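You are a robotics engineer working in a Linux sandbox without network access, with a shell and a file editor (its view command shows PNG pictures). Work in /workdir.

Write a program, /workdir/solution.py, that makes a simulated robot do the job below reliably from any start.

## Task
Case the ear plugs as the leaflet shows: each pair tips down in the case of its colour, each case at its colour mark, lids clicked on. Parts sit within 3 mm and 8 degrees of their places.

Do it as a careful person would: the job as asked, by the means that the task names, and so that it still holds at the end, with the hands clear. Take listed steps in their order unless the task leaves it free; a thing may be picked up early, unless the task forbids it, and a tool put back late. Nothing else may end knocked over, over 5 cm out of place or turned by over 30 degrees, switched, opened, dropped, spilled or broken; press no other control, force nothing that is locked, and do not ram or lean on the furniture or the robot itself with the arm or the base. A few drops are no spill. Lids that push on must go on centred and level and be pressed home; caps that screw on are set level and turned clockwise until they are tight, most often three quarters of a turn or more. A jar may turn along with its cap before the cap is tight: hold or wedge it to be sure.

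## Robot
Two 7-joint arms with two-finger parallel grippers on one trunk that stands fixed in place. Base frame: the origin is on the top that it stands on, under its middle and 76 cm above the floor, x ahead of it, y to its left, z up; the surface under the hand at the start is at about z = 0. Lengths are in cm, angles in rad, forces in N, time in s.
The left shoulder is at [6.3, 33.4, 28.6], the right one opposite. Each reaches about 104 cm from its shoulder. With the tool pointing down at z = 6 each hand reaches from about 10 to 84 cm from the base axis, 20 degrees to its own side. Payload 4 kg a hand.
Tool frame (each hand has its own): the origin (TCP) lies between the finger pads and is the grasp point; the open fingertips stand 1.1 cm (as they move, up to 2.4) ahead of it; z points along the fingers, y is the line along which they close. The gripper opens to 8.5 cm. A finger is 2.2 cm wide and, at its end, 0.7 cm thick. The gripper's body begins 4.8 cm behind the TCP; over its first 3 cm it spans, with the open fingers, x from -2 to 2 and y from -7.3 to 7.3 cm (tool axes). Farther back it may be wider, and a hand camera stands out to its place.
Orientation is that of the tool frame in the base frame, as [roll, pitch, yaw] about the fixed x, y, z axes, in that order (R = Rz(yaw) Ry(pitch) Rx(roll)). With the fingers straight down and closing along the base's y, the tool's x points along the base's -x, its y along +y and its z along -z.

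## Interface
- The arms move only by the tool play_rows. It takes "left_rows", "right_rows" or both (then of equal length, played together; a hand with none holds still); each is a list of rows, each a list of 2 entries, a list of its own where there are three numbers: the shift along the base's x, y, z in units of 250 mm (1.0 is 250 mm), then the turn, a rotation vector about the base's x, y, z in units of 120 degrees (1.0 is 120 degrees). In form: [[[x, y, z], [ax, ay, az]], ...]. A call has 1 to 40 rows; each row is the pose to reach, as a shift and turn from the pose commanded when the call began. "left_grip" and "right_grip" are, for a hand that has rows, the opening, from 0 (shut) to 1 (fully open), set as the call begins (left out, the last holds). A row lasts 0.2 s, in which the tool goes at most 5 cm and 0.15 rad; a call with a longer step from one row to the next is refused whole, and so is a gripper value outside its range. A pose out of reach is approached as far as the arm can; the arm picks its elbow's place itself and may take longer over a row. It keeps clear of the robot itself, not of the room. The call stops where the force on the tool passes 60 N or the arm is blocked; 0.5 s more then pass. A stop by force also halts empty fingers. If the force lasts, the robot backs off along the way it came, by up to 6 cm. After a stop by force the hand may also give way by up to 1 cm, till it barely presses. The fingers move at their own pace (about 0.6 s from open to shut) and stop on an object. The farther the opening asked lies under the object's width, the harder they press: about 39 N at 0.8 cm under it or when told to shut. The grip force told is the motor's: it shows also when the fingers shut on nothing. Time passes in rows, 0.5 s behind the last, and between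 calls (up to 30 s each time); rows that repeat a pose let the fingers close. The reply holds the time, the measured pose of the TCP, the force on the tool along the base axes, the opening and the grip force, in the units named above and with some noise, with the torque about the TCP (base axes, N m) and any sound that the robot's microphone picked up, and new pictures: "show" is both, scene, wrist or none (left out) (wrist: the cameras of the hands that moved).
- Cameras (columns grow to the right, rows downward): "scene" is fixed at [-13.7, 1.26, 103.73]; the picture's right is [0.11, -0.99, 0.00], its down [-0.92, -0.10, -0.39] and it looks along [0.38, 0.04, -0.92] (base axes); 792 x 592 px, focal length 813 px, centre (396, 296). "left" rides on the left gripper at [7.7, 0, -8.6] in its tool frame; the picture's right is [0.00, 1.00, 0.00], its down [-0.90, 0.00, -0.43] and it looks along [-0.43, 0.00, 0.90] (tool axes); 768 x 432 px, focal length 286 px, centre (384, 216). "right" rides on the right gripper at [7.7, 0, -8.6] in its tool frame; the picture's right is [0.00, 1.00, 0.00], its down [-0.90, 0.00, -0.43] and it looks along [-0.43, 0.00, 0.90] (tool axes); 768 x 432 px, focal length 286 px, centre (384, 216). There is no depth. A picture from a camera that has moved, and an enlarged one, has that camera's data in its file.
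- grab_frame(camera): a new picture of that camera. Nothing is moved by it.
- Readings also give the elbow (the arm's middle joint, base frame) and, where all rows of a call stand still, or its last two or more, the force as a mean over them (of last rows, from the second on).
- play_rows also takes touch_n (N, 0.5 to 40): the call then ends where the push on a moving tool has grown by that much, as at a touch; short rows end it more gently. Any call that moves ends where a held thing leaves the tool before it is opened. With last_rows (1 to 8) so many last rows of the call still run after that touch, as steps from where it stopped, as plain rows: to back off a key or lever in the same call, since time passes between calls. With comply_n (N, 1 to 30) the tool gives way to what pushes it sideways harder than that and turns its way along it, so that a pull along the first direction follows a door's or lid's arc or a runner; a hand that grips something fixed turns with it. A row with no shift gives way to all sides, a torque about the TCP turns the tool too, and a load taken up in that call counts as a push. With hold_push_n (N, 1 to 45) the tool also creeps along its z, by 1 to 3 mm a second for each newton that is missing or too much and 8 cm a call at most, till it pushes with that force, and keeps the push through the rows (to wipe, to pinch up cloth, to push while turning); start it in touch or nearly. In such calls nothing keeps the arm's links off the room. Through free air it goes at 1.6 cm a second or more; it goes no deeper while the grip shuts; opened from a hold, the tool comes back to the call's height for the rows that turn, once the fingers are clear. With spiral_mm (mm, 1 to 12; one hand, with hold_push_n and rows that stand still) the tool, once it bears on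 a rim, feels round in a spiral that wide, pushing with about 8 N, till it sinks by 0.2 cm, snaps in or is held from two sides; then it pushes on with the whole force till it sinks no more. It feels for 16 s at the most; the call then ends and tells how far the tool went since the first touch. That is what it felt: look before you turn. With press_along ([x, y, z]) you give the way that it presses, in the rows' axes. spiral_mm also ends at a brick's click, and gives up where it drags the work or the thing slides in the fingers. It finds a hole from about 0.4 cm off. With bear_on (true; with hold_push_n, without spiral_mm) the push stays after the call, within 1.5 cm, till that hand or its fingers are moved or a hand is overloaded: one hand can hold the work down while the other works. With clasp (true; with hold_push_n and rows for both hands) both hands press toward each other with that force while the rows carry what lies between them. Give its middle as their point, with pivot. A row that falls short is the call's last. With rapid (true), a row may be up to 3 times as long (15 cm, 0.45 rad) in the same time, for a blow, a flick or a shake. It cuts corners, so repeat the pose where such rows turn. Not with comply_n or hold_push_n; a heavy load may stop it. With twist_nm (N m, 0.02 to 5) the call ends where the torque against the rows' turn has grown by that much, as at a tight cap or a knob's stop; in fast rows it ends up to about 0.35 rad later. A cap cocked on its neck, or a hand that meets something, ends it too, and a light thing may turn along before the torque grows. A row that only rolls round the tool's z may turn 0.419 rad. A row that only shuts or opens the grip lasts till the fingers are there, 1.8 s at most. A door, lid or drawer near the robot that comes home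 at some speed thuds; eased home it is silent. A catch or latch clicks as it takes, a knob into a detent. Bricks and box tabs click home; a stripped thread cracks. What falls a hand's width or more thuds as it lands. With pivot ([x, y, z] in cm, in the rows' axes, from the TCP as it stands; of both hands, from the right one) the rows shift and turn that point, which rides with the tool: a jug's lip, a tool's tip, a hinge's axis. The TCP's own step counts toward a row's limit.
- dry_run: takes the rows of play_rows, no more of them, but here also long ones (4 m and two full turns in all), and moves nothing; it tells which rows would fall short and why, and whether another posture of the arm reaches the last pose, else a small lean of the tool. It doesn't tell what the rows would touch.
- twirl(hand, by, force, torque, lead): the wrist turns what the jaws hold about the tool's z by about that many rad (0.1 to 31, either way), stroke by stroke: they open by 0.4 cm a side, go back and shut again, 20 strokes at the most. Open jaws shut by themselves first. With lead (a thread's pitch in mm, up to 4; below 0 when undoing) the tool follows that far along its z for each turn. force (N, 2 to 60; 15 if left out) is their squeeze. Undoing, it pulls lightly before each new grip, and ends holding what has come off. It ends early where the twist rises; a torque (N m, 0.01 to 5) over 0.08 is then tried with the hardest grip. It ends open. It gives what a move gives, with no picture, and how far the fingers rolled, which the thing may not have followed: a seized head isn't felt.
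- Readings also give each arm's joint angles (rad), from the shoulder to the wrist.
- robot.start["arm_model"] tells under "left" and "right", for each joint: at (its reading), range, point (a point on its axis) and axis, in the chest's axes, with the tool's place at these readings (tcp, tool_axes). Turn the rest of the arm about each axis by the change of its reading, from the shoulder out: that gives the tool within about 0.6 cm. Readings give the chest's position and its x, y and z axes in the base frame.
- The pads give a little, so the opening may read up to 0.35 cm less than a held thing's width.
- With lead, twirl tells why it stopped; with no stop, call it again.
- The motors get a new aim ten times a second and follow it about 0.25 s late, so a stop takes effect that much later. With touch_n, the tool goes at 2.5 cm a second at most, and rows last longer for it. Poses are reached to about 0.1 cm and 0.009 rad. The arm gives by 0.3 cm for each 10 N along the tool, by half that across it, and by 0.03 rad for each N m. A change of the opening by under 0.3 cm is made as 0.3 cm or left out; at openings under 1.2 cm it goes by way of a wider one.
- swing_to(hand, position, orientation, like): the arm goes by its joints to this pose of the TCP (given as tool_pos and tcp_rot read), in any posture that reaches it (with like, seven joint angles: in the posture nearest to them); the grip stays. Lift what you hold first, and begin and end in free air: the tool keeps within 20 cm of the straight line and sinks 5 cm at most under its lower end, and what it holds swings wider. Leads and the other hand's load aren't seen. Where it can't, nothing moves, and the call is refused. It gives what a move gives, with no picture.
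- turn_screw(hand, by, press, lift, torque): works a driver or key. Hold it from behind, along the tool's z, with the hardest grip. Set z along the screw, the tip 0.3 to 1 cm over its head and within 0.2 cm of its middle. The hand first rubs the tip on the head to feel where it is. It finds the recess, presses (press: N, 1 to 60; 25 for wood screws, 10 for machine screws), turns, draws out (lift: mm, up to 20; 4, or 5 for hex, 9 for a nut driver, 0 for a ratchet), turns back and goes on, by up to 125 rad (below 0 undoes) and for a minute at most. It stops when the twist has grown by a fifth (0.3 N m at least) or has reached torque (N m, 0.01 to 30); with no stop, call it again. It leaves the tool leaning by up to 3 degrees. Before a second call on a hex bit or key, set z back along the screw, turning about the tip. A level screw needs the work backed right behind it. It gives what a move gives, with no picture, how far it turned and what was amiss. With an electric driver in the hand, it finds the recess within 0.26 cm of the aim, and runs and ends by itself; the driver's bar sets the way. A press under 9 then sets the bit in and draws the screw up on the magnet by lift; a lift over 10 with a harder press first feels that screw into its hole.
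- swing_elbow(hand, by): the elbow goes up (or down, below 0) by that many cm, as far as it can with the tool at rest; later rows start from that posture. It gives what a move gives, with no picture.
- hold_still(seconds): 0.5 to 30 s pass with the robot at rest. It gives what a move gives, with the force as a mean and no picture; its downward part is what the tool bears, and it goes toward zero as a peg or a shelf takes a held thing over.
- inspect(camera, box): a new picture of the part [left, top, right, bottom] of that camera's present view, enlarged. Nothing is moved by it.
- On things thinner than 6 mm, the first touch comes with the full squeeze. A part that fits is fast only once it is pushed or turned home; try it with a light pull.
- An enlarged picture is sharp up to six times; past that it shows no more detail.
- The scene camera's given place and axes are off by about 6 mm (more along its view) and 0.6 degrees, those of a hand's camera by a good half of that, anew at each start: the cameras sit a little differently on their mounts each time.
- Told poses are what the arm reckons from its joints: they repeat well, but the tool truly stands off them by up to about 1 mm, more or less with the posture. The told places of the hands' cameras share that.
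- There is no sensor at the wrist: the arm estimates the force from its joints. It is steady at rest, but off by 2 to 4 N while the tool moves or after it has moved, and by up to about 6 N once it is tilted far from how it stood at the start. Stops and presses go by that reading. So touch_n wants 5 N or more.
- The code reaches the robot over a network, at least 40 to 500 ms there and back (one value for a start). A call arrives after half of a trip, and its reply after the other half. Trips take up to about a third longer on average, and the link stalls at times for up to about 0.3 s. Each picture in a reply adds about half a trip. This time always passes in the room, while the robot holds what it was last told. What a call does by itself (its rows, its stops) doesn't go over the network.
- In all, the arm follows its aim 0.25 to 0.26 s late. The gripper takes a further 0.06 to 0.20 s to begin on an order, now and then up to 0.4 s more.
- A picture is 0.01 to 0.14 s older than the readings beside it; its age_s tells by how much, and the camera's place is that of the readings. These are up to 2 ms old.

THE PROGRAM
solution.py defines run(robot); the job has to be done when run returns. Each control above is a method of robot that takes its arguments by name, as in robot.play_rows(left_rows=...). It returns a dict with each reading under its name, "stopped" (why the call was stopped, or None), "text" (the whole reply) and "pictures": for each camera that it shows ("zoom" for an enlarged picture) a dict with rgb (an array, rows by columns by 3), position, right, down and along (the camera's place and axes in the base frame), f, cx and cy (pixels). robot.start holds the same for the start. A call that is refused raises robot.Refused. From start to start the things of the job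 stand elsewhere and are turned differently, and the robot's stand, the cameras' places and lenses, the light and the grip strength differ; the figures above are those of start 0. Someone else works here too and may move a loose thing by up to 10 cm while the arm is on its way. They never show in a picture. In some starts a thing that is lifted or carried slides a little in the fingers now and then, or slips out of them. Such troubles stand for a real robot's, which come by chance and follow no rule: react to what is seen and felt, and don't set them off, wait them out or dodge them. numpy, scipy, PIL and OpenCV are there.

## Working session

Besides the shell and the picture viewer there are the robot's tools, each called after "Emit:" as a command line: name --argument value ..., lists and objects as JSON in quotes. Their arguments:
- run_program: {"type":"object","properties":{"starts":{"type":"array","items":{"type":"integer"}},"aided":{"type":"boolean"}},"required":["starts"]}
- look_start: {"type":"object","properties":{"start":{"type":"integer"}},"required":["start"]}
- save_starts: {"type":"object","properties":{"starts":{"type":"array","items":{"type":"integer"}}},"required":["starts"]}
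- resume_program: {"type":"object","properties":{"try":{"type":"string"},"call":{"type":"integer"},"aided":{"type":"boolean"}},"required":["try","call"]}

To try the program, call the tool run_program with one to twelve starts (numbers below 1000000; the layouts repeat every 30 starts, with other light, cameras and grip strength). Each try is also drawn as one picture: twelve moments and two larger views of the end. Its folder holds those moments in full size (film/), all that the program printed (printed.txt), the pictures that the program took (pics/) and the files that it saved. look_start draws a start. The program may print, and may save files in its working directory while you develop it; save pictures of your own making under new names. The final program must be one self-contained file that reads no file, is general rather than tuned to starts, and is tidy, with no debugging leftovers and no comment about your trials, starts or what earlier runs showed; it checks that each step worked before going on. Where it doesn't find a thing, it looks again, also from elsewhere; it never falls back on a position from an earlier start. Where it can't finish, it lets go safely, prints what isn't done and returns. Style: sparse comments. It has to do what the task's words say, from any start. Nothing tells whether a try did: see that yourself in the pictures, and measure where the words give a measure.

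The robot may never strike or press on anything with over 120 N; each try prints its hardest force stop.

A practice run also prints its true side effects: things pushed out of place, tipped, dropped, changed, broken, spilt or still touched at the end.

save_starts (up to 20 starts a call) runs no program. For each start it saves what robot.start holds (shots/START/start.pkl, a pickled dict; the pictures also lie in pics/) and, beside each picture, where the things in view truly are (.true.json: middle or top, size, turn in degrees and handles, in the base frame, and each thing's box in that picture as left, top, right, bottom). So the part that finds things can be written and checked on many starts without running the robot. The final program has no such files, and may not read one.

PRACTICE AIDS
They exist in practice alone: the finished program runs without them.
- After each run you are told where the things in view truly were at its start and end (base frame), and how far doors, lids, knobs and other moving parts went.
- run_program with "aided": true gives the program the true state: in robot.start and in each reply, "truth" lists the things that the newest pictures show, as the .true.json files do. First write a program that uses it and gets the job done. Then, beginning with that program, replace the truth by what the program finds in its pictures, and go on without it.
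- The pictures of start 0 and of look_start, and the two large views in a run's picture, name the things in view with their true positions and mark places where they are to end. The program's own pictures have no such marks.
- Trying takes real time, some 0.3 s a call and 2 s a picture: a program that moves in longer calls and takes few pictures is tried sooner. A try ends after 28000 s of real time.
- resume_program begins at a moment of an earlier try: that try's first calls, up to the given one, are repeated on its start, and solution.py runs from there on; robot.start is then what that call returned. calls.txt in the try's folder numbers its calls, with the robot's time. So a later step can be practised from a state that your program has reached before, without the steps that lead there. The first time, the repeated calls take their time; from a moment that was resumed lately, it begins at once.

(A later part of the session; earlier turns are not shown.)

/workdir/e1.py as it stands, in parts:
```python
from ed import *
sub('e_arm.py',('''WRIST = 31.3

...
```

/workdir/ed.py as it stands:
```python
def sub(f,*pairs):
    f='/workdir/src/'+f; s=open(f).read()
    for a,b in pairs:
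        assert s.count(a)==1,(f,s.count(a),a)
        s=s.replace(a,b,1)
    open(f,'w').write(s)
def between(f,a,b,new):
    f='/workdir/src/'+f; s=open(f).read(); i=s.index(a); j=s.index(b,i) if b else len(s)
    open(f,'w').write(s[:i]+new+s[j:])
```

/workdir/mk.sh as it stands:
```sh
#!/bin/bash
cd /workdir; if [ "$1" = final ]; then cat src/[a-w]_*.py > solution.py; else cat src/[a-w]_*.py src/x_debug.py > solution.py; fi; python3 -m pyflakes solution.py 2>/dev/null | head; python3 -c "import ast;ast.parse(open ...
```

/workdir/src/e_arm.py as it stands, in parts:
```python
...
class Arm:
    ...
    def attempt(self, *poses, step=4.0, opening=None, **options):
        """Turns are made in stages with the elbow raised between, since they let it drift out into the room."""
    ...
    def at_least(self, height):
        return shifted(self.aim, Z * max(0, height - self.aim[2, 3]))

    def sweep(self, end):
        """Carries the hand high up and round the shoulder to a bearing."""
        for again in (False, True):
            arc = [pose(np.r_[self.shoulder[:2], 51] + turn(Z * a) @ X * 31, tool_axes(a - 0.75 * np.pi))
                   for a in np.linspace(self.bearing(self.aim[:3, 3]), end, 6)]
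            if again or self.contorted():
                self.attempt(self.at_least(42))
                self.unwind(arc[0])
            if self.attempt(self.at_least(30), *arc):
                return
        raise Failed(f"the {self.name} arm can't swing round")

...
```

Emit:
run_program --starts '[202,908,910,924,931,933,938]'

```text
start 202: the program ran to its end; ended at 12 s after 3 calls; force stops 0; side effects: none; picture: runs/052_start202/film.png
truly, at the start (base frame, cm): sample case middle [26.3, 28.5, 2.1], turned -84.0 degrees; sample ear plug middle [22.3, -26.9, 2.4], turned -139.0 degrees; sample ear plug middle [38.5, -18.8, 2.4], turned -44.0 degrees; sample case middle [34.7, 19.5, 2.1], turned -98.0 degrees; sample ear plug middle [23.5, -17.0, 2.4], turned -63.0 degrees; sample ear plug middle [34.7, -35.6, 1.5], turned -65.0 degrees; sample case middle [32.6, 29.1, 2.1], turned 21.0 degrees; sample ear plug middle [30.8, -29.7, 2.4], turned -78.0 degrees; sample ear plug middle [36.9, -22.8, 2.4], turned 8.0 degrees; sample case middle [21.1, 23.7, 2.1], turned 88.0 degrees; sample ear plug middle [21.9, -24.0, 2.4], turned 6.0 degrees; sample ear plug middle [38.7, -26.2, 2.4], turned -24.0 degrees; sample case lid middle [40.3, 13.2, 2.1], turned -86.0 degrees; sample case lid middle [40.3, 4.4, 2.1], turned -96.0 degrees; sample case lid middle [41.1, -5.6, 2.1], turned -64.0 degrees; sample case lid middle [43.5, -13.6, 2.1], turned 90.0 degrees
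truly, at the end (base frame, cm): sample case middle [26.3, 28.5, 2.1], turned -84.0 degrees; sample ear plug middle [22.3, -26.9, 2.4], turned -139.0 degrees; sample ear plug middle [38.5, -18.8, 2.4], turned -44.0 degrees; sample case middle [34.7, 19.5, 2.1], turned -98.0 degrees; sample ear plug middle [23.5, -17.0, 2.4], turned -63.0 degrees; sample ear plug middle [34.7, -35.6, 1.5], turned -65.0 degrees; sample case middle [32.6, 29.1, 2.1], turned 21.0 degrees; sample ear plug middle [30.8, -29.7, 2.4], turned -78.0 degrees; sample ear plug middle [36.9, -22.8, 2.4], turned 8.0 degrees; sample case middle [21.1, 23.7, 2.1], turned 88.0 degrees; sample ear plug middle [21.9, -24.0, 2.4], turned 6.0 degrees; sample ear plug middle [38.7, -26.2, 2.4], turned -24.0 degrees; sample case lid middle [40.3, 13.2, 2.1], turned -86.0 degrees; sample case lid middle [40.3, 4.4, 2.1], turned -96.0 degrees; sample case lid middle [41.1, -5.6, 2.1], turned -64.0 degrees; sample case lid middle [43.5, -13.6, 2.1], turned 90.0 degrees
unwind [-2.3 -0.6 -1.2  1.5 -0.5  1.9 -2.1] > [-0.4  0.  -0.2  1.2  0.   1.9 -0.8] 5.9 None [-0.  0.  0.]
parked [-1.1  0.   0.5  1.2 -0.   1.9 -0.8]

start 908: the program ran to its end; ended at 16 s after 3 calls; force stops 0; side effects: none; picture: runs/052_start908/film.png
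truly, at the start (base frame, cm): sample case middle [21.3, 22.4, 2.1], turned -105.0 degrees; sample ear plug middle [22.9, -37.6, 2.4], turned -108.0 degrees; sample ear plug middle [35.0, -20.6, 2.4], turned 0.0 degrees; sample case middle [34.7, 14.5, 2.1], turned -98.0 degrees; sample ear plug middle [24.1, -24.0, 2.4], turned 99.0 degrees; sample ear plug middle [35.0, -40.9, 1.5], turned -44.0 degrees; sample case middle [31.2, 22.6, 2.1], turned 48.0 degrees; sample ear plug middle [24.8, -42.2, 0.6], turned 170.0 degrees; sample ear plug middle [32.7, -28.2, 2.6], turned -90.0 degrees; sample case middle [24.5, 13.2, 2.1], turned 75.0 degrees; sample ear plug middle [24.3, -28.6, 2.4], turned 83.0 degrees; sample ear plug middle [29.3, -37.3, 2.4], turned -133.0 degrees; sample case lid middle [41.5, 9.7, 2.1], turned 122.0 degrees; sample case lid middle [40.3, -0.6, 2.1], turned -96.0 degrees; sample case lid middle [40.3, -9.4, 2.1], turned -87.0 degrees; sample case lid middle [40.3, -18.2, 2.1], turned -92.0 degrees
truly, at the end (base frame, cm): sample case middle [21.3, 22.4, 2.1], turned -105.0 degrees; sample ear plug middle [22.9, -37.6, 2.4], turned -108.0 degrees; sample ear plug middle [35.0, -20.6, 2.4], turned 0.0 degrees; sample case middle [34.7, 14.5, 2.1], turned -98.0 degrees; sample ear plug middle [24.1, -24.0, 2.4], turned 99.0 degrees; sample ear plug middle [35.0, -40.9, 1.5], turned -44.0 degrees; sample case middle [31.2, 22.6, 2.1], turned 48.0 degrees; sample ear plug middle [24.8, -42.2, 0.6], turned 170.0 degrees; sample ear plug middle [32.7, -28.2, 2.6], turned -90.0 degrees; sample case middle [24.5, 13.2, 2.1], turned 75.0 degrees; sample ear plug middle [24.3, -28.6, 2.4], turned 83.0 degrees; sample ear plug middle [29.3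, -37.3, 2.4], turned -133.0 degrees; sample case lid middle [41.5, 9.7, 2.1], turned 122.0 degrees; sample case lid middle [40.3, -0.6, 2.1], turned -96.0 degrees; sample case lid middle [40.3, -9.4, 2.1], turned -87.0 degrees; sample case lid middle [40.3, -18.2, 2.1], turned -92.0 degrees
unwind [ 2.  -0.5  1.3  1.4  0.5  1.8  2.6] > [ 0.   0.   0.1  1.2 -0.   1.9 -0.8] 10.5 None [ 0.  0. -0.]
parked [-0.8  0.   0.8  1.2 -0.   1.9 -0.8]

start 910: the program ran to its end; ended at 16 s after 3 calls; force stops 0; side effects: none; picture: runs/052_start910/film.png
truly, at the start (base frame, cm): sample case middle [26.6, 27.5, 2.1], turned 85.0 degrees; sample ear plug middle [23.2, -34.3, 2.4], turned -95.0 degrees; sample ear plug middle [30.3, -23.3, 2.4], turned -91.0 degrees; sample case middle [34.3, 17.4, 2.1], turned 64.0 degrees; sample ear plug middle [26.3, -21.2, 2.4], turned -21.0 degrees; sample ear plug middle [28.9, -39.8, 2.4], turned 59.0 degrees; sample case middle [34.6, 25.6, 2.1], turned -180.0 degrees; sample ear plug middle [36.6, -29.5, 2.4], turned 51.0 degrees; sample case middle [20.7, 22.9, 2.1], turned -112.0 degrees; sample ear plug middle [32.7, -32.4, 2.6], turned -90.0 degrees; sample case lid middle [40.3, 8.2, 2.1], turned -86.0 degrees; sample case lid middle [41.7, -0.6, 2.1], turned -156.0 degrees; sample case lid middle [40.3, -9.4, 2.1], turned -87.0 degrees; sample case lid middle [38.5, -18.1, 2.1], turned 143.0 degrees; sample stand middle [29.3, -5.0, 2.0], turned -90.0 degrees; grey parts board middle [32.5, -5.0, 1.4], turned -90.0 degrees
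truly, at the end (base frame, cm): sample case middle [26.6, 27.5, 2.1], turned 85.0 degrees; sample ear plug middle [23.2, -34.3, 2.4], turned -95.0 degrees; sample ear plug middle [30.3, -23.3, 2.4], turned -91.0 degrees; sample case middle [34.3, 17.4, 2.1], turned 64.0 degrees; sample ear plug middle [26.3, -21.2, 2.4], turned -21.0 degrees; sample ear plug middle [28.9, -39.8, 2.4], turned 59.0 degrees; sample case middle [34.6, 25.6, 2.1], turned -180.0 degrees; sample ear plug middle [36.6, -29.5, 2.4], turned 51.0 degrees; sample case middle [20.7, 22.9, 2.1], turned -112.0 degrees; sample ear plug middle [32.7, -32.4, 2.6], turned -90.0 degrees; sample case lid middle [40.3, 8.2, 2.1], turned -86.0 degrees; sample case lid middle [41.7, -0.6, 2.1], turned -156.0 degrees; sample case lid middle [40.3, -9.4, 2.1], turned -87.0 degrees; sample case lid middle [38.5, -18.1, 2.1], turned 143.0 degrees; sample stand middle [29.3, -5.0, 2.0], turned -90.0 degrees; grey parts board middle [32.5, -5.0, 1.4], turned -90.0 degrees
unwind [ 1.9 -0.7  1.1  1.5  0.6  1.9  2.5] > [-0.1  0.   0.1  1.2 -0.   1.9 -0.8] 10.2 None [-0.1 -0.  -0. ]
parked [-0.8  0.   0.8  1.2 -0.   1.9 -0.8]

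start 924: the program ran to its end; ended at 27 s after 8 calls; force stops 0; side effects: none; picture: runs/052_start924/film.png
truly, at the start (base frame, cm): sample case middle [18.1, 22.4, 2.1], turned -69.0 degrees; sample ear plug middle [17.9, -34.6, 2.4], turned 171.0 degrees; sample ear plug middle [33.6, -24.7, 2.4], turned 154.0 degrees; sample case middle [28.2, 12.6, 2.1], turned -111.0 degrees; sample ear plug middle [17.2, -22.0, 2.4], turned -43.0 degrees; sample ear plug middle [24.5, -37.9, 2.4], turned -51.0 degrees; sample case middle [24.9, 23.2, 2.1], turned -62.0 degrees; sample ear plug middle [20.8, -41.1, 1.5], turned 41.0 degrees; sample ear plug middle [27.7, -28.2, 2.6], turned -90.0 degrees; sample case middle [13.9, 10.2, 1.6], turned 94.0 degrees; sample ear plug middle [17.6, -26.9, 2.4], turned 2.0 degrees; sample ear plug middle [33.5, -33.1, 2.4], turned -104.0 degrees; sample case lid middle [35.3, 8.2, 2.1], turned -86.0 degrees; sample case lid middle [36.4, -0.1, 2.1], turned 10.0 degrees; sample case lid middle [35.3, -9.4, 2.1], turned -87.0 degrees; sample case lid middle [39.0, -19.0, 2.1], turned -74.0 degrees
truly, at the end (base frame, cm): sample case middle [18.1, 22.4, 2.1], turned -69.0 degrees; sample ear plug middle [17.9, -34.6, 2.4], turned 171.0 degrees; sample ear plug middle [33.6, -24.7, 2.4], turned 154.0 degrees; sample case middle [28.2, 12.6, 2.1], turned -111.0 degrees; sample ear plug middle [17.2, -22.0, 2.4], turned -43.0 degrees; sample ear plug middle [24.5, -37.9, 2.4], turned -51.0 degrees; sample case middle [24.9, 23.2, 2.1], turned -62.0 degrees; sample ear plug middle [20.8, -41.1, 1.5], turned 41.0 degrees; sample ear plug middle [27.7, -28.2, 2.6], turned -90.0 degrees; sample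 case middle [13.9, 10.2, 1.6], turned 94.0 degrees; sample ear plug middle [17.6, -26.9, 2.4], turned 2.0 degrees; sample ear plug middle [33.5, -33.1, 2.4], turned -104.0 degrees; sample case lid middle [35.3, 8.2, 2.1], turned -86.0 degrees; sample case lid middle [36.4, -0.1, 2.1], turned 10.0 degrees; sample case lid middle [35.3, -9.4, 2.1], turned -87.0 degrees; sample case lid middle [39.0, -19.0, 2.1], turned -74.0 degrees
unwind [ 2.3 -0.1  2.4  1.4  0.1  1.6 -3. ] > [ 0.1  0.   0.2  1.2 -0.   1.9 -0.8] 7.2 None [0. 0. 0.]
parked [-0.7  0.   0.9  1.2 -0.   1.9 -0.8]

start 931: the program ran to its end; ended at 30 s after 8 calls; force stops 0; side effects: none; picture: runs/052_start931/film.png
truly, at the start (base frame, cm): sample ear plug middle [21.3, -32.4, 2.6], turned -90.0 degrees; sample ear plug middle [29.2, -21.4, 2.4], turned 79.0 degrees; sample case middle [33.8, 15.0, 2.1], turned 172.0 degrees; sample ear plug middle [14.7, -21.9, 1.5], turned 66.0 degrees; sample ear plug middle [23.3, -38.2, 2.4], turned -106.0 degrees; sample case middle [29.4, 28.5, 2.1], turned 178.0 degrees; sample ear plug middle [14.9, -33.9, 1.5], turned -3.0 degrees; sample ear plug middle [30.6, -28.9, 2.4], turned -11.0 degrees; sample case middle [19.0, 12.5, 2.1], turned -63.0 degrees; sample ear plug middle [14.9, -25.5, 1.5], turned -40.0 degrees; sample ear plug middle [27.7, -32.4, 2.6], turned -90.0 degrees; sample case lid middle [35.3, 8.2, 2.1], turned -86.0 degrees; sample case lid middle [35.3, -0.6, 2.1], turned -96.0 degrees; sample case lid middle [38.0, -9.9, 2.1], turned -95.0 degrees; sample case lid middle [35.3, -18.2, 2.1], turned -92.0 degrees; sampler leaflet middle [51.0, 8.5, 13.3], turned -90.0 degrees
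truly, at the end (base frame, cm): sample case middle [24.1, 20.8, 2.1], turned 93.0 degrees; sample ear plug middle [21.3, -32.4, 2.6], turned -90.0 degrees; sample case middle [33.8, 15.0, 2.1], turned 172.0 degrees; sample ear plug middle [14.7, -21.9, 1.5], turned 66.0 degrees; sample ear plug middle [23.3, -38.2, 2.4], turned -106.0 degrees; sample case middle [29.4, 28.5, 2.1], turned 178.0 degrees; sample ear plug middle [14.9, -33.9, 1.5], turned -3.0 degrees; sample ear plug middle [30.6, -28.9, 2.4], turned -11.0 degrees; sample ear plug middle [14.9, -25.5, 1.5], turned -40.0 degrees; sample ear plug middle [27.7, -32.4, 2.6], turned -90.0 degrees; sample case lid middle [35.3, 8.2, 2.1], turned -86.0 degrees; sample case lid middle [35.3, -0.6, 2.1], turned -96.0 degrees; sample case lid middle [38.0, -9.9, 2.1], turned -95.0 degrees; sample case lid middle [35.3, -18.2, 2.1], turned -92.0 degrees; sampler leaflet middle [51.0, 8.5, 13.3], turned -90.0 degrees; ear plug case lid middle [60.3, -18.7, 2.8], turned to 26.0 degrees (shut 0.0, open 170.0)
truly, parts that move: ear plug case lid turns from 0 (shut) to 170 (open) degrees: 26 at the start, 26 to 26 on the way, 26 at the end
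unwind [ 2.9 -0.1  3.   1.4  0.   1.7 -3.1] > [ 0.1  0.   0.2  1.2 -0.   1.9 -0.8] 8.6 None [-0.  0. -0.]
parked [-0.7  0.   0.9  1.2 -0.   1.9 -0.8]

start 933: the program ran to its end; ended at 31 s after 8 calls; force stops 0; side effects: none; picture: runs/052_start933/film.png
truly, at the start (base frame, cm): sample case middle [29.3, 23.0, 2.1], turned 116.0 degrees; sample ear plug middle [21.3, -31.5, 2.4], turned -5.0 degrees; sample ear plug middle [32.7, -24.0, 2.6], turned -90.0 degrees; sample case middle [34.7, 14.5, 2.1], turned -98.0 degrees; sample ear plug middle [22.5, -25.3, 2.4], turned 54.0 degrees; sample ear plug middle [37.8, -41.1, 1.5], turned -176.0 degrees; sample case middle [35.1, 23.8, 2.1], turned -94.0 degrees; sample ear plug middle [30.4, -38.4, 2.4], turned 115.0 degrees; sample ear plug middle [32.7, -28.2, 2.6], turned -90.0 degrees; sample case middle [18.9, 13.3, 1.7], turned -103.0 degrees; sample ear plug middle [26.3, -28.2, 2.6], turned -90.0 degrees; sample ear plug middle [36.6, -30.7, 2.4], turned 17.0 degrees; sample case lid middle [41.0, 10.5, 2.1], turned 100.0 degrees; sample case lid middle [41.0, 1.3, 2.1], turned 87.0 degrees; sample case lid middle [40.3, -9.4, 2.1], turned -87.0 degrees; sample case lid middle [43.2, -17.1, 2.1], turned 152.0 degrees
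truly, at the end (base frame, cm): sample case middle [29.3, 23.0, 2.1], turned 116.0 degrees; sample ear plug middle [21.3, -31.5, 2.4], turned -5.0 degrees; sample case middle [34.7, 14.5, 2.1], turned -98.0 degrees; sample ear plug middle [22.5, -25.3, 2.4], turned 54.0 degrees; sample ear plug middle [37.8, -41.1, 1.5], turned -176.0 degrees; sample case middle [35.1, 23.8, 2.1], turned -94.0 degrees; sample ear plug middle [30.4, -38.4, 2.4], turned 115.0 degrees; sample ear plug middle [32.7, -28.2, 2.6], turned -90.0 degrees; sample ear plug middle [26.3, -28.2, 2.6], turned -90.0 degrees; sample ear plug middle [36.6, -30.7, 2.4], turned 17.0 degrees; sample case lid middle [41.0, 10.5, 2.1], turned 100.0 degrees; sample case lid middle [41.0, 1.3, 2.1], turned 87.0 degrees; sample case lid middle [40.3, -9.4, 2.1], turned -87.0 degrees; sample case lid middle [43.2, -17.1, 2.1], turned 152.0 degrees; sampler leaflet middle [56.0, 8.5, 13.3], turned -90.0 degrees; ear plug case lid middle [65.3, -18.7, 2.8], turned to 26.0 degrees (shut 0.0, open 170.0)
truly, parts that move: ear plug case lid turns from 0 (shut) to 170 (open) degrees: 26 at the start, 26 to 26 on the way, 26 at the end
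unwind [ 3.  -0.1  3.   1.4  0.   1.7 -3.1] > [ 0.2  0.   0.2  1.2 -0.   1.9 -0.8] 8.7 None [-0.  -0.1 -0. ]
parked [-0.7  0.   0.9  1.2 -0.   1.9 -0.8]

start 938: the program ran to its end; ended at 15 s after 3 calls; force stops 0; side effects: none; picture: runs/052_start938/film.png
truly, at the start (base frame, cm): sample case middle [21.3, 22.4, 2.1], turned -105.0 degrees; sample ear plug middle [22.9, -37.6, 2.4], turned -108.0 degrees; sample ear plug middle [35.0, -20.6, 2.4], turned 0.0 degrees; sample case middle [34.7, 14.5, 2.1], turned -98.0 degrees; sample ear plug middle [24.1, -24.0, 2.4], turned 99.0 degrees; sample ear plug middle [35.0, -40.9, 1.5], turned -44.0 degrees; sample case middle [31.2, 22.6, 2.1], turned 48.0 degrees; sample ear plug middle [24.8, -42.2, 0.6], turned 170.0 degrees; sample ear plug middle [32.7, -28.2, 2.6], turned -90.0 degrees; sample case middle [24.5, 13.2, 2.1], turned 75.0 degrees; sample ear plug middle [24.3, -28.6, 2.4], turned 83.0 degrees; sample ear plug middle [29.3, -37.3, 2.4], turned -133.0 degrees; sample case lid middle [41.5, 9.7, 2.1], turned 122.0 degrees; sample case lid middle [40.3, -0.6, 2.1], turned -96.0 degrees; sample case lid middle [40.3, -9.4, 2.1], turned -87.0 degrees; sample case lid middle [40.3, -18.2, 2.1], turned -92.0 degrees
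truly, at the end (base frame, cm): sample case middle [21.3, 22.4, 2.1], turned -105.0 degrees; sample ear plug middle [22.9, -37.6, 2.4], turned -108.0 degrees; sample ear plug middle [35.0, -20.6, 2.4], turned 0.0 degrees; sample case middle [34.7, 14.5, 2.1], turned -98.0 degrees; sample ear plug middle [24.1, -24.0, 2.4], turned 99.0 degrees; sample ear plug middle [35.0, -40.9, 1.5], turned -44.0 degrees; sample case middle [31.2, 22.6, 2.1], turned 48.0 degrees; sample ear plug middle [24.8, -42.2, 0.6], turned 170.0 degrees; sample ear plug middle [32.7, -28.2, 2.6], turned -90.0 degrees; sample case middle [24.5, 13.2, 2.1], turned 75.0 degrees; sample ear plug middle [24.3, -28.6, 2.4], turned 83.0 degrees; sample ear plug middle [29.3, -37.3, 2.4], turned -133.0 degrees; sample case lid middle [41.5, 9.7, 2.1], turned 122.0 degrees; sample case lid middle [40.3, -0.6, 2.1], turned -96.0 degrees; sample case lid middle [40.3, -9.4, 2.1], turned -87.0 degrees; sample case lid middle [40.3, -18.2, 2.1], turned -92.0 degrees
unwind [ 2.  -0.5  1.2  1.5  0.4  1.8  2.4] > [ 0.2  0.   0.1  1.2 -0.   1.9 -0.8] 9.9 None [-0. -0. -0.]
parked [-0.7  0.   0.9  1.2 -0.   1.9 -0.8]
```

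```bash
cd /workdir && python3 - <<'E'
from ed import *
sub('e_arm.py',("self.attempt(self.at_least(42))","self.attempt(self.at_least(34), self.at_least(42))"))
E
./mk.sh; cat runs/048_start201/printed.txt; cat sm.py
```

```text
1748 solution.py
All done.
# sm.py RUNPREFIX: short summary of runs
import sys,glob,re,numpy as np
for d in sorted(glob.glob(f'runs/{sys.argv[1]}*')):
    L=open(d+'/out.txt').read().split('\n'); print('##',d.split('/')[1],L[-2][:40]); step=''
    for l in L:
        m=re.match(r'\[(\d+) \d+s\] +(.*)',l)
        if not m:
            if l: print('     ',l[:150])
            continue
        c,t=m.groups(); show=False
        if t.startswith('=='): step=t[3:]; continue
        e=re.search(r'err \[(.*?)\]',t); e=np.array(e.group(1).split(),float) if e else np.zeros(3)
        sc=re.search(r'sc (\S+)',t); sc=float(sc.group(1)) if sc else 1
        if t.startswith(('FAIL','replan','ABORT','Trace')): show=True
        elif t.startswith('plan'): show='ASIDE' in t or float(re.search(r'cost (\S+)',t).group(1))>4
        elif t.startswith('seen'): show=abs(e).max()>.25 or sc<.7
        elif t.startswith('held'):
            mv=np.array(re.search(r'moved \[(.*?)\]',t).group(1).split(),float); show=abs(e[:2]).max()>.2 or abs(e[2])>.33 or abs(mv).max()>.27 or sc<(.3 if 'plug' in t else .65)
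        elif t.startswith('lower'): show=float(t.split()[2])>(.5 if 'lid' in step else .65 if 'case' in step else .2)
        elif t.startswith('home'): show='False' in t or abs(np.array(re.search(r'\[(.*?)\]',t).group(1).split(),float)).max()>.2
        elif t.startswith('sits'): show='False' in t or abs(e).max()>.25 or sc<(.8 if 'plug' in step else .55)
        elif t.startswith('stand'): show='unseen' not in t and (float(t.split()[-1])<.55 or abs(np.array(re.search(r'\[(.*?)\]',t).group(1).split(),float)).max()>.2)
        elif t.startswith('cal'): show=float(re.search(r'\] (\S+) \[',t).group(1))<.8
        elif t.startswith('.'): show='dry_run' not in t and not ('plug' not in step and ('as much as was asked' in t or 'it sank' in t or 'snap' in t))
        if show: print(f' {c} {step}:',re.sub(r'; the commanded.*|play_rows','',re.sub(r' +',' ',t)).replace('the force on the tool changed by as much as was asked','touch')[:170])
```

Emit:
run_program --starts '[201,202,931]' --aided true

```text
start 201: the program ran to its end; ended at 750 s after 625 calls; force stops 0; side effects: none; picture: runs/053_start201/film.png
truly, at the start (base frame, cm): sample case middle [14.9, 22.7, 1.9], turned 173.0 degrees; sample ear plug middle [16.3, -33.8, 2.4], turned -176.0 degrees; sample ear plug middle [27.7, -24.0, 2.6], turned -90.0 degrees; sample case middle [26.9, 15.9, 2.1], turned 24.0 degrees; sample ear plug middle [17.0, -23.3, 2.4], turned 156.0 degrees; sample ear plug middle [32.7, -35.5, 2.4], turned 82.0 degrees; sample case middle [26.3, 23.9, 2.1], turned -28.0 degrees; sample ear plug middle [25.0, -38.9, 2.4], turned 0.0 degrees; sample ear plug middle [31.2, -30.7, 2.4], turned -5.0 degrees; sample case middle [14.1, 11.2, 1.8], turned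 -22.0 degrees; sample ear plug middle [14.8, -26.3, 1.5], turned -14.0 degrees; sample ear plug middle [27.7, -32.4, 2.6], turned -90.0 degrees; sample case lid middle [34.3, 6.5, 2.1], turned 45.0 degrees; sample case lid middle [35.3, -0.6, 2.1], turned -96.0 degrees; sample case lid middle [35.9, -8.7, 2.1], turned -28.0 degrees; sample case lid middle [37.1, -19.3, 2.1], turned 129.0 degrees
truly, at the end (base frame, cm): sample case middle [25.5, 4.3, 3.5], turned 90.0 degrees; sample ear plug middle [25.4, 5.5, 4.4], turned -103.0 degrees; sample ear plug middle [25.5, 3.1, 4.4], turned -88.0 degrees; sample case middle [25.5, -1.9, 3.5], turned 90.0 degrees; sample ear plug middle [25.4, -0.7, 4.4], turned 164.0 degrees; sample ear plug middle [25.4, -3.0, 4.4], turned 73.0 degrees; sample case middle [25.5, -8.1, 3.5], turned -90.0 degrees; sample ear plug middle [25.5, -9.2, 4.4], turned 16.0 degrees; sample ear plug middle [25.5, -6.9, 4.4], turned 85.0 degrees; sample case middle [25.6, -14.4, 3.5], turned 90.0 degrees; sample ear plug middle [25.5, -13.2, 4.4], turned -83.0 degrees; sample ear plug middle [25.5, -15.5, 4.4], turned -95.0 degrees; sample case lid middle [25.4, 4.3, 5.4], turned 90.0 degrees; sample case lid middle [25.5, -8.1, 5.4], turned -90.0 degrees; sample case lid middle [25.6, -14.4, 5.3], turned -90.0 degrees; sample case lid middle [25.5, -1.9, 5.3], turned 90.0 degrees
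purple case: the purple case isn't where it was
All done.

start 202: the program ran to its end; ended at 637 s after 617 calls; force stops 0; side effects: none; picture: runs/053_start202/film.png
truly, at the start (base frame, cm): sample case middle [26.3, 28.5, 2.1], turned -84.0 degrees; sample ear plug middle [22.3, -26.9, 2.4], turned -139.0 degrees; sample ear plug middle [38.5, -18.8, 2.4], turned -44.0 degrees; sample case middle [34.7, 19.5, 2.1], turned -98.0 degrees; sample ear plug middle [23.5, -17.0, 2.4], turned -63.0 degrees; sample ear plug middle [34.7, -35.6, 1.5], turned -65.0 degrees; sample case middle [32.6, 29.1, 2.1], turned 21.0 degrees; sample ear plug middle [30.8, -29.7, 2.4], turned -78.0 degrees; sample ear plug middle [36.9, -22.8, 2.4], turned 8.0 degrees; sample case middle [21.1, 23.7, 2.1], turned 88.0 degrees; sample ear plug middle [21.9, -24.0, 2.4], turned 6.0 degrees; sample ear plug middle [38.7, -26.2, 2.4], turned -24.0 degrees; sample case lid middle [40.3, 13.2, 2.1], turned -86.0 degrees; sample case lid middle [40.3, 4.4, 2.1], turned -96.0 degrees; sample case lid middle [41.1, -5.6, 2.1], turned -64.0 degrees; sample case lid middle [43.5, -13.6, 2.1], turned 90.0 degrees
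truly, at the end (base frame, cm): sample case middle [30.5, 9.3, 3.5], turned -90.0 degrees; sample ear plug middle [30.6, 8.1, 4.4], turned -137.0 degrees; sample ear plug middle [30.6, 10.4, 4.4], turned -43.0 degrees; sample case middle [30.5, 3.1, 3.5], turned -90.0 degrees; sample ear plug middle [30.5, 2.0, 4.4], turned 20.0 degrees; sample ear plug middle [30.6, 4.3, 4.4], turned -83.0 degrees; sample case middle [30.6, -3.1, 3.5], turned 90.0 degrees; sample ear plug middle [30.6, -4.3, 4.4], turned -75.0 degrees; sample ear plug middle [30.6, -2.0, 4.4], turned 13.0 degrees; sample case middle [30.5, -9.3, 3.5], turned 90.0 degrees; sample ear plug middle [30.6, -10.4, 4.4], turned 3.0 degrees; sample ear plug middle [30.6, -8.1, 4.4], turned -22.0 degrees; sample case lid middle [30.5, -9.3, 5.3], turned -90.0 degrees; sample case lid middle [30.6, -3.1, 5.3], turned -90.0 degrees; sample case lid middle [30.5, 3.1, 5.3], turned -90.0 degrees; sample case lid middle [30.6, 9.3, 5.4], turned 90.0 degrees
teal case: the teal case isn't where it was
All done.

start 931: the program ran to its end; ended at 662 s after 576 calls; force stops 0; side effects: none; picture: runs/053_start931/film.png
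truly, at the start (base frame, cm): sample ear plug middle [21.3, -32.4, 2.6], turned -90.0 degrees; sample ear plug middle [29.2, -21.4, 2.4], turned 79.0 degrees; sample case middle [33.8, 15.0, 2.1], turned 172.0 degrees; sample ear plug middle [14.7, -21.9, 1.5], turned 66.0 degrees; sample ear plug middle [23.3, -38.2, 2.4], turned -106.0 degrees; sample case middle [29.4, 28.5, 2.1], turned 178.0 degrees; sample ear plug middle [14.9, -33.9, 1.5], turned -3.0 degrees; sample ear plug middle [30.6, -28.9, 2.4], turned -11.0 degrees; sample case middle [19.0, 12.5, 2.1], turned -63.0 degrees; sample ear plug middle [14.9, -25.5, 1.5], turned -40.0 degrees; sample ear plug middle [27.7, -32.4, 2.6], turned -90.0 degrees; sample case lid middle [35.3, 8.2, 2.1], turned -86.0 degrees; sample case lid middle [35.3, -0.6, 2.1], turned -96.0 degrees; sample case lid middle [38.0, -9.9, 2.1], turned -95.0 degrees; sample case lid middle [35.3, -18.2, 2.1], turned -92.0 degrees; sampler leaflet middle [51.0, 8.5, 13.3], turned -90.0 degrees
truly, at the end (base frame, cm): sample case middle [25.5, 4.3, 3.5], turned 90.0 degrees; sample case middle [25.5, -1.9, 3.5], turned 90.0 degrees; sample case middle [25.5, -8.1, 3.5], turned 90.0 degrees; sample ear plug middle [25.5, -9.2, 4.4], turned -100.0 degrees; sample ear plug middle [25.5, -6.9, 4.4], turned 78.0 degrees; sample case middle [25.5, -14.3, 3.5], turned -90.0 degrees; sample ear plug middle [25.5, -13.1, 4.4], turned -55.0 degrees; sample ear plug middle [25.5, -15.4, 4.4], turned -76.0 degrees; sample case lid middle [25.5, 4.3, 5.4], turned -90.0 degrees; sample case lid middle [25.5, -1.9, 5.4], turned -90.0 degrees; sample case lid middle [25.5, -14.3, 5.4], turned -90.0 degrees; sample case lid middle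 [25.5, -8.1, 5.3], turned -90.0 degrees; camera swivel arm middle [25.6, -63.5, 38.3], turned to -0.0 degrees (shut -90.0, open 90.0); mobile phone middle [20.3, -70.4, 32.4], turned -112.0 degrees; table tripod middle [25.1, -62.7, 18.2], turned -90.0 degrees
truly, parts that move: right mouse button slides from 0 (shut) to 1 (open) mm: -0 at the start, -0 to -0 on the way, -0 at the end; camera swivel arm turns from -90 (shut) to 90 (open) degrees: -0 at the start, -0 to -0 on the way, -0 at the end
All done.
```

```bash
cd /workdir && python3 sm.py 053; grep -n "plan\|cal " runs/053_start201/out.txt | cut -c1-150 | head -30; ls runs/048_start201 runs/048_start201/film; grep -c . runs/048_start201/calls.txt
```

```text
## 053_start201 [625 750s] cpu 63
 1 : FAIL? unflip left [ 1.9 -0.58 1.23 1.46 0.56 1.84 2.58]
 2 : FAIL? unflipped [-0.06 0.05 0.07 1.15 0. 1.94 -0.78]
 117 purple case: seen purple case [26.33 23.86 2.15] tilt 0 sc 0.44 | err [-0.67 7.76 0.05] ttilt 0 dyaw -1.4
 117 purple case: FAIL the purple case isn't where it was w 4.69
## 053_start202 [617 637s] cpu 55
 1 : FAIL? unflip left [-2.27 -0.56 -1.16 1.47 -0.54 1.87 -2.15]
 2 : FAIL? unflipped [-0.41 0.03 -0.2 1.17 0. 1.94 -0.79]
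 77 red case: stand [ 0.02 -0.26] 0.84
 92 teal case: seen teal case [34.74 19.42 2.07] tilt 0 sc 0.46 | err [ 6.34 1.02 -0.03] ttilt 0 dyaw 7.9
 92 teal case: FAIL the teal case isn't where it was w 4.67
 508 red lid: home False 0.34 off [ 0.06 -0.1 ]
## 053_start931 [576 662s] cpu 61
 1 : FAIL? unflip left [ 2.12 -0.64 1.27 1.4 0.64 1.89 2.45]
 2 : FAIL? unflipped [-0.01 0.05 0.03 1.15 0. 1.94 -0.79]
 99 teal case: held teal case [17.88 -1.8 6.57] tilt 0 sc 0.90 | err [ 0.08 0. -0.13] ttilt 0 dyaw 0.3 moved [ 0.05 0. -0.51] w 3.18
 125 purple case: held purple case [17.94 -8.04 6.53] tilt 0 sc 0.84 | err [ 0.04 -0.04 -0.17] ttilt 0 dyaw 0.0 moved [ 0.06 0. -0.52] w 3.18
4:[30 48s] cal right [24.26 -5.    3.1 ] 0.91 [ 0.1  -0.13  0.13] [-0.006 -0.005 -0.001]
7:[57 68s]   plan right direct cost 1.2 open 4.7 at [14.9 22.7  1.9] head -187>-270 lean 3>20
17:[84 105s]   plan right direct cost 0.9 open 4.7 at [26.8 15.9  2.1] head -156>-90 lean 0>0
26:[110 134s]   plan right direct cost 0.9 open 4.7 at [26.2 23.9  2.2] head -208>-270 lean 0>0
30:[147 168s]   plan right direct cost 0.9 open 4.7 at [26.9 16.1  2.1] head -207>-270 lean 0>0
39:[174 204s]   plan right direct cost 1.3 open 4.7 at [14.1 11.2  1.8] head -202>-90 lean 4>10
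48:[230 284s] cal left [24.3  -5.04  3.1 ] 0.9 [-0.11 -0.15  0.  ] [ 0.002 -0.001 -0.01 ]
52:[260 303s]   plan left direct cost 1.3 open 2.0 at [ 16.3 -33.9   2.4] head -165>-90 lean 10>10
61:[287 340s]   plan left direct cost 1.9 open 2.0 at [ 27.7 -24.1   2.5] head -270>-270 lean 0>0
70:[314 374s]   plan left direct cost 0.8 open 2.0 at [ 17.  -23.4   2.4] head -270>-270 lean 0>0
79:[339 404s]   plan left direct cost 1.4 open 2.0 at [ 32.7 -35.6   2.4] head -255>-270 lean 10>10
88:[364 433s]   plan left direct cost 1.0 open 2.0 at [ 31.2 -30.8   2.4] head -360>-270 lean 0>0
97:[392 471s]   plan left direct cost 2.6 open 2.0 at [ 25.  -39.    2.4] head -300>-270 lean 10>10
118:[429 501s]   plan left direct cost 1.3 open 2.0 at [ 14.8 -26.5   1.5] head -210>-270 lean 10>10
127:[456 536s]   plan left direct cost 1.8 open 2.0 at [ 27.7 -32.5   2.6] head -270>-270 lean 0>0
136:[504 592s] cal left [24.28 -5.06  3.1 ] 0.88 [-0.11 -0.15  0.  ] [ 0.002 -0.001 -0.01 ]
137:[507 592s]   plan left direct cost 1.3 open 4.7 at [34.3  6.4  2.1] head -315>-270 lean 0>0
151:[537 630s]   plan left direct cost 1.2 open 4.7 at [ 37.1 -19.4   2.1] head -231>-270 lean 0>0
163:[566 666s]   plan left direct cost 1.2 open 4.7 at [35.3 -0.7  2. ] head -276>-270 lean 0>0
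176:[595 700s]   plan left direct cost 1.4 open 4.7 at [35.9 -8.8  2.1] head -208>-270 lean 10>10
runs/048_start201:
calls.txt
film
film.png
pics
printed.txt
solution.py

runs/048_start201/film:
00_0s.png
01_36s.png
02_60s.png
03_99s.png
04_140s.png
05_176s.png
06_255s.png
07_319s.png
08_439s.png
09_603s.png
10_670s.png
11_777s.png
654
```

```bash
cd /workdir && ls runs/048_start201/pics | wc -l; ls runs/048_start201/pics | head -4; cat runs/048_start201/pics/$(ls runs/048_start201/pics | grep json | head -1); python3 - <<'E'
from PIL import Image
import glob
fs=sorted(glob.glob('runs/048_start201/film/*.png'))
print(Image.open(fs[0]).size)
E
awk '{print $1,$2,$4}' runs/048_start201/calls.txt | grep -v "dry_run\|play_rows" | tr '\n' ';' | cut -c1-3000
```

```text
252
000_left.json
000_left.png
000_right.json
000_right.png
{"position": [31.89, 37.24, 38.91], "right": [-0.0007, 1.0, -0.0001], "down": [0.9025, 0.0007, 0.4306], "along": [0.4306, 0.0003, -0.9025], "f": 285.5, "cx": 384.0, "cy": 216.0, "age_s": 0.023}(640, 400)
1 2.0 swing_elbow;9 21.7 grab_frame;14 30.2 grab_frame;17 32.5 grab_frame;21 37.4 grab_frame;25 42.3 grab_frame;28 44.3 grab_frame;32 46.6 grab_frame;37 51.0 grab_frame;39 54.2 swing_elbow;41 56.0 grab_frame;44 58.2 grab_frame;47 60.4 grab_frame;50 62.5 grab_frame;53 64.7 grab_frame;56 66.9 grab_frame;65 80.2 inspect;67 81.8 inspect;77 94.5 inspect;78 94.9 grab_frame;84 103.0 inspect;92 110.5 inspect;94 112.1 inspect;103 123.7 inspect;104 124.0 grab_frame;110 132.8 inspect;118 139.7 inspect;120 141.3 inspect;129 152.7 inspect;130 153.1 grab_frame;136 161.6 inspect;143 166.5 inspect;145 168.1 inspect;156 182.9 inspect;157 183.2 grab_frame;163 191.8 inspect;173 219.3 grab_frame;176 221.6 grab_frame;178 224.6 swing_elbow;181 229.2 grab_frame;185 234.0 grab_frame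;188 236.0 grab_frame;192 239.2 grab_frame;195 241.8 grab_frame;199 245.5 grab_frame;201 248.5 swing_elbow;203 250.4 grab_frame;206 252.7 grab_frame;209 254.8 grab_frame;212 257.0 grab_frame;215 259.2 grab_frame;218 261.4 grab_frame;221 263.7 grab_frame;232 280.7 inspect;234 282.3 inspect;243 293.6 inspect;244 293.9 grab_frame;250 302.5 inspect;259 315.8 inspect;261 317.4 inspect;270 328.1 inspect;271 328.5 grab_frame;277 337.1 inspect;284 346.4 inspect;286 348.0 inspect;295 358.2 inspect;296 358.5 grab_frame;302 367.1 inspect;309 376.2 inspect;311 377.8 inspect;320 388.8 inspect;321 389.1 grab_frame;327 397.6 inspect;335 411.6 inspect;337 413.1 inspect;347 425.3 inspect;348 425.6 grab_frame;354 434.1 inspect;361 442.5 inspect;363 444.2 inspect;372 455.0 inspect;373 455.3 grab_frame;379 463.6 inspect;399 475.5 inspect;401 477.0 inspect;422 486.1 inspect;424 487.7 inspect;434 499.8 inspect;435 500.1 grab_frame;441 508.6 inspect;448 515.7 inspect;450 517.2 inspect;459 527.2 inspect;460 527.5 grab_frame;466 536.0 inspect;471 544.5 grab_frame;474 546.9 grab_frame;478 551.9 grab_frame;482 556.9 grab_frame;485 558.8 grab_frame;489 562.2 grab_frame;492 564.9 grab_frame;500 571.1 inspect;502 572.7 inspect;511 583.9 inspect;512 584.2 grab_frame;522 596.7 inspect;523 597.0 grab_frame;541 637.5 grab_frame;544 639.9 grab_frame;548 644.8 grab_frame;552 649.6 grab_frame;555 651.6 grab_frame;559 654.9 grab_frame;562 657.6 grab_frame;570 663.6 inspect;572 665.2 inspect;581 675.8 inspect;582 676.1 grab_frame;599 698.7 inspect;601 700.2 inspect;610 710.9 inspect;611 711.2 grab_frame;628 733.7 inspect;630 735.5 inspect;639 746.6 inspect;640 746.9 grab_frame;
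```

View /workdir/runs/048_start201/film.png

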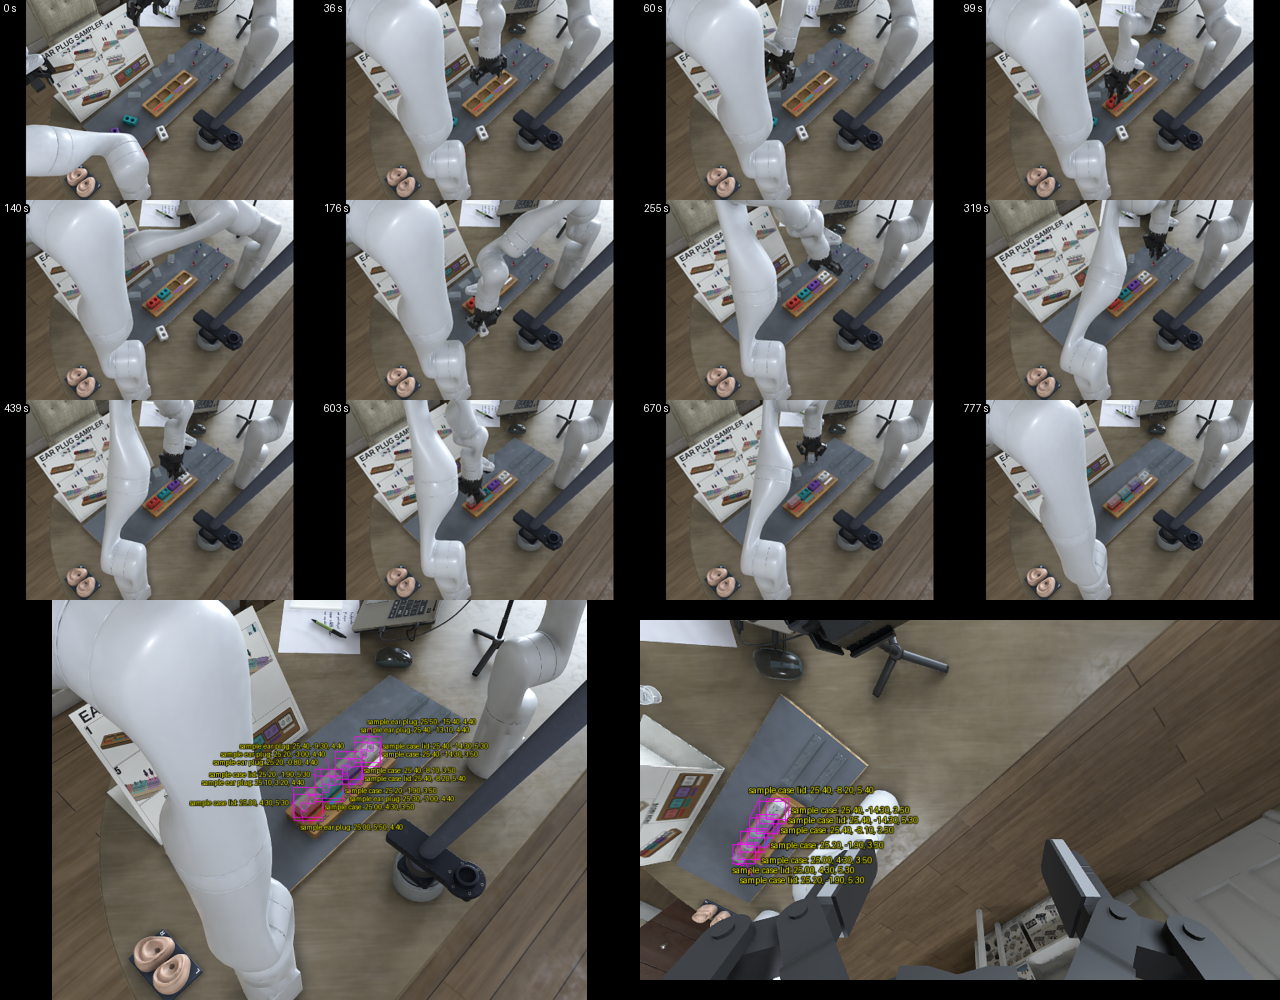

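```bash
cd /workdir && awk '/== red lid/,/== teal lid/' runs/053_start202/out.txt | cut -c1-260
```

```text
[458 460s] == red lid
[484 485s] cal left [29.4   0.03  3.1 ] 0.86 [ 0.24  0.   -0.05] [0.002 0.002 0.005]
[487 485s]   plan left direct cost 1.2 open 4.7 at [ 43.6 -13.6   2.1] head -270>-270 lean 0>0
[493 490s]   seen clear lid [ 43.61 -13.56   2.06] tilt 0 sc 0.95 | err [ 0.11  0.04 -0.04] ttilt 0 dyaw 0.2
[497 495s]   shut 3.2 [-0.2, -0.2, -1.0]
[502 500s]   held clear lid [23.    9.35  8.87] tilt 0 sc 0.93 | err [0.1  0.05 0.07] ttilt 0 dyaw 0.3 moved [0.08 0.   0.05] w 3.2
[503 500s]   stand [-0.03 -0.01] 0.98
[506 506s]     . play_rows [[-1.2, 1.1, -2.2]] ["stopped in row 7 (left hand): the force on the tool changed by as much as was asked; the commanded pose now lies on the row's line, as far along as the tool got"]
[506 506s]   lower short 0.35 off [ 0.02 -0.07] stand [29.4   0.03]
[506 506s]   press 15 from z 7.35
[507 508s]     . play_rows [[0.3, 1.2, -1.9]] ["stopped in row 5 (left hand): the force on the tool changed by as much as was asked; the commanded pose now lies on the row's line, as far along as the tool got"]
[508 509s]   home False 0.34 off [ 0.06 -0.1 ]
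[513 512s]   held clear lid [22.92  9.29  8.83] tilt 0 sc 0.95 | err [ 0.12 -0.01  0.03] ttilt 0 dyaw 0.2 moved [-0.03 -0.    0.02] w 3.2
[514 512s]   stand [-0.05 -0.02] 0.94
[517 518s]   lower short 0.04 off [ 0.03 -0.03] stand [29.4   0.03]
[517 518s]   home True 0.04 off [ 0.03 -0.03]
[518 519s]     . play_rows [[-0.8, 2.0, -1.4]] ['heard: snap']
[521 524s]     . play_rows [[1.0, 1.1, 1.6]] ["stopped in row 11 (left hand): the force on the tool changed by as much as was asked; the commanded pose now lies on the row's line, as far along as the tool got"]
[521 524s]   press 32 from z 8.88
[522 527s]     . play_rows [[-1.2, 0.4, 3.1]] ["stopped in row 9 (left hand): the force on the tool changed by as much as was asked; the commanded pose now lies on the row's line, as far along as the tool got"]
[524 529s]   pressed True -0.01
[524 529s] == teal lid
```

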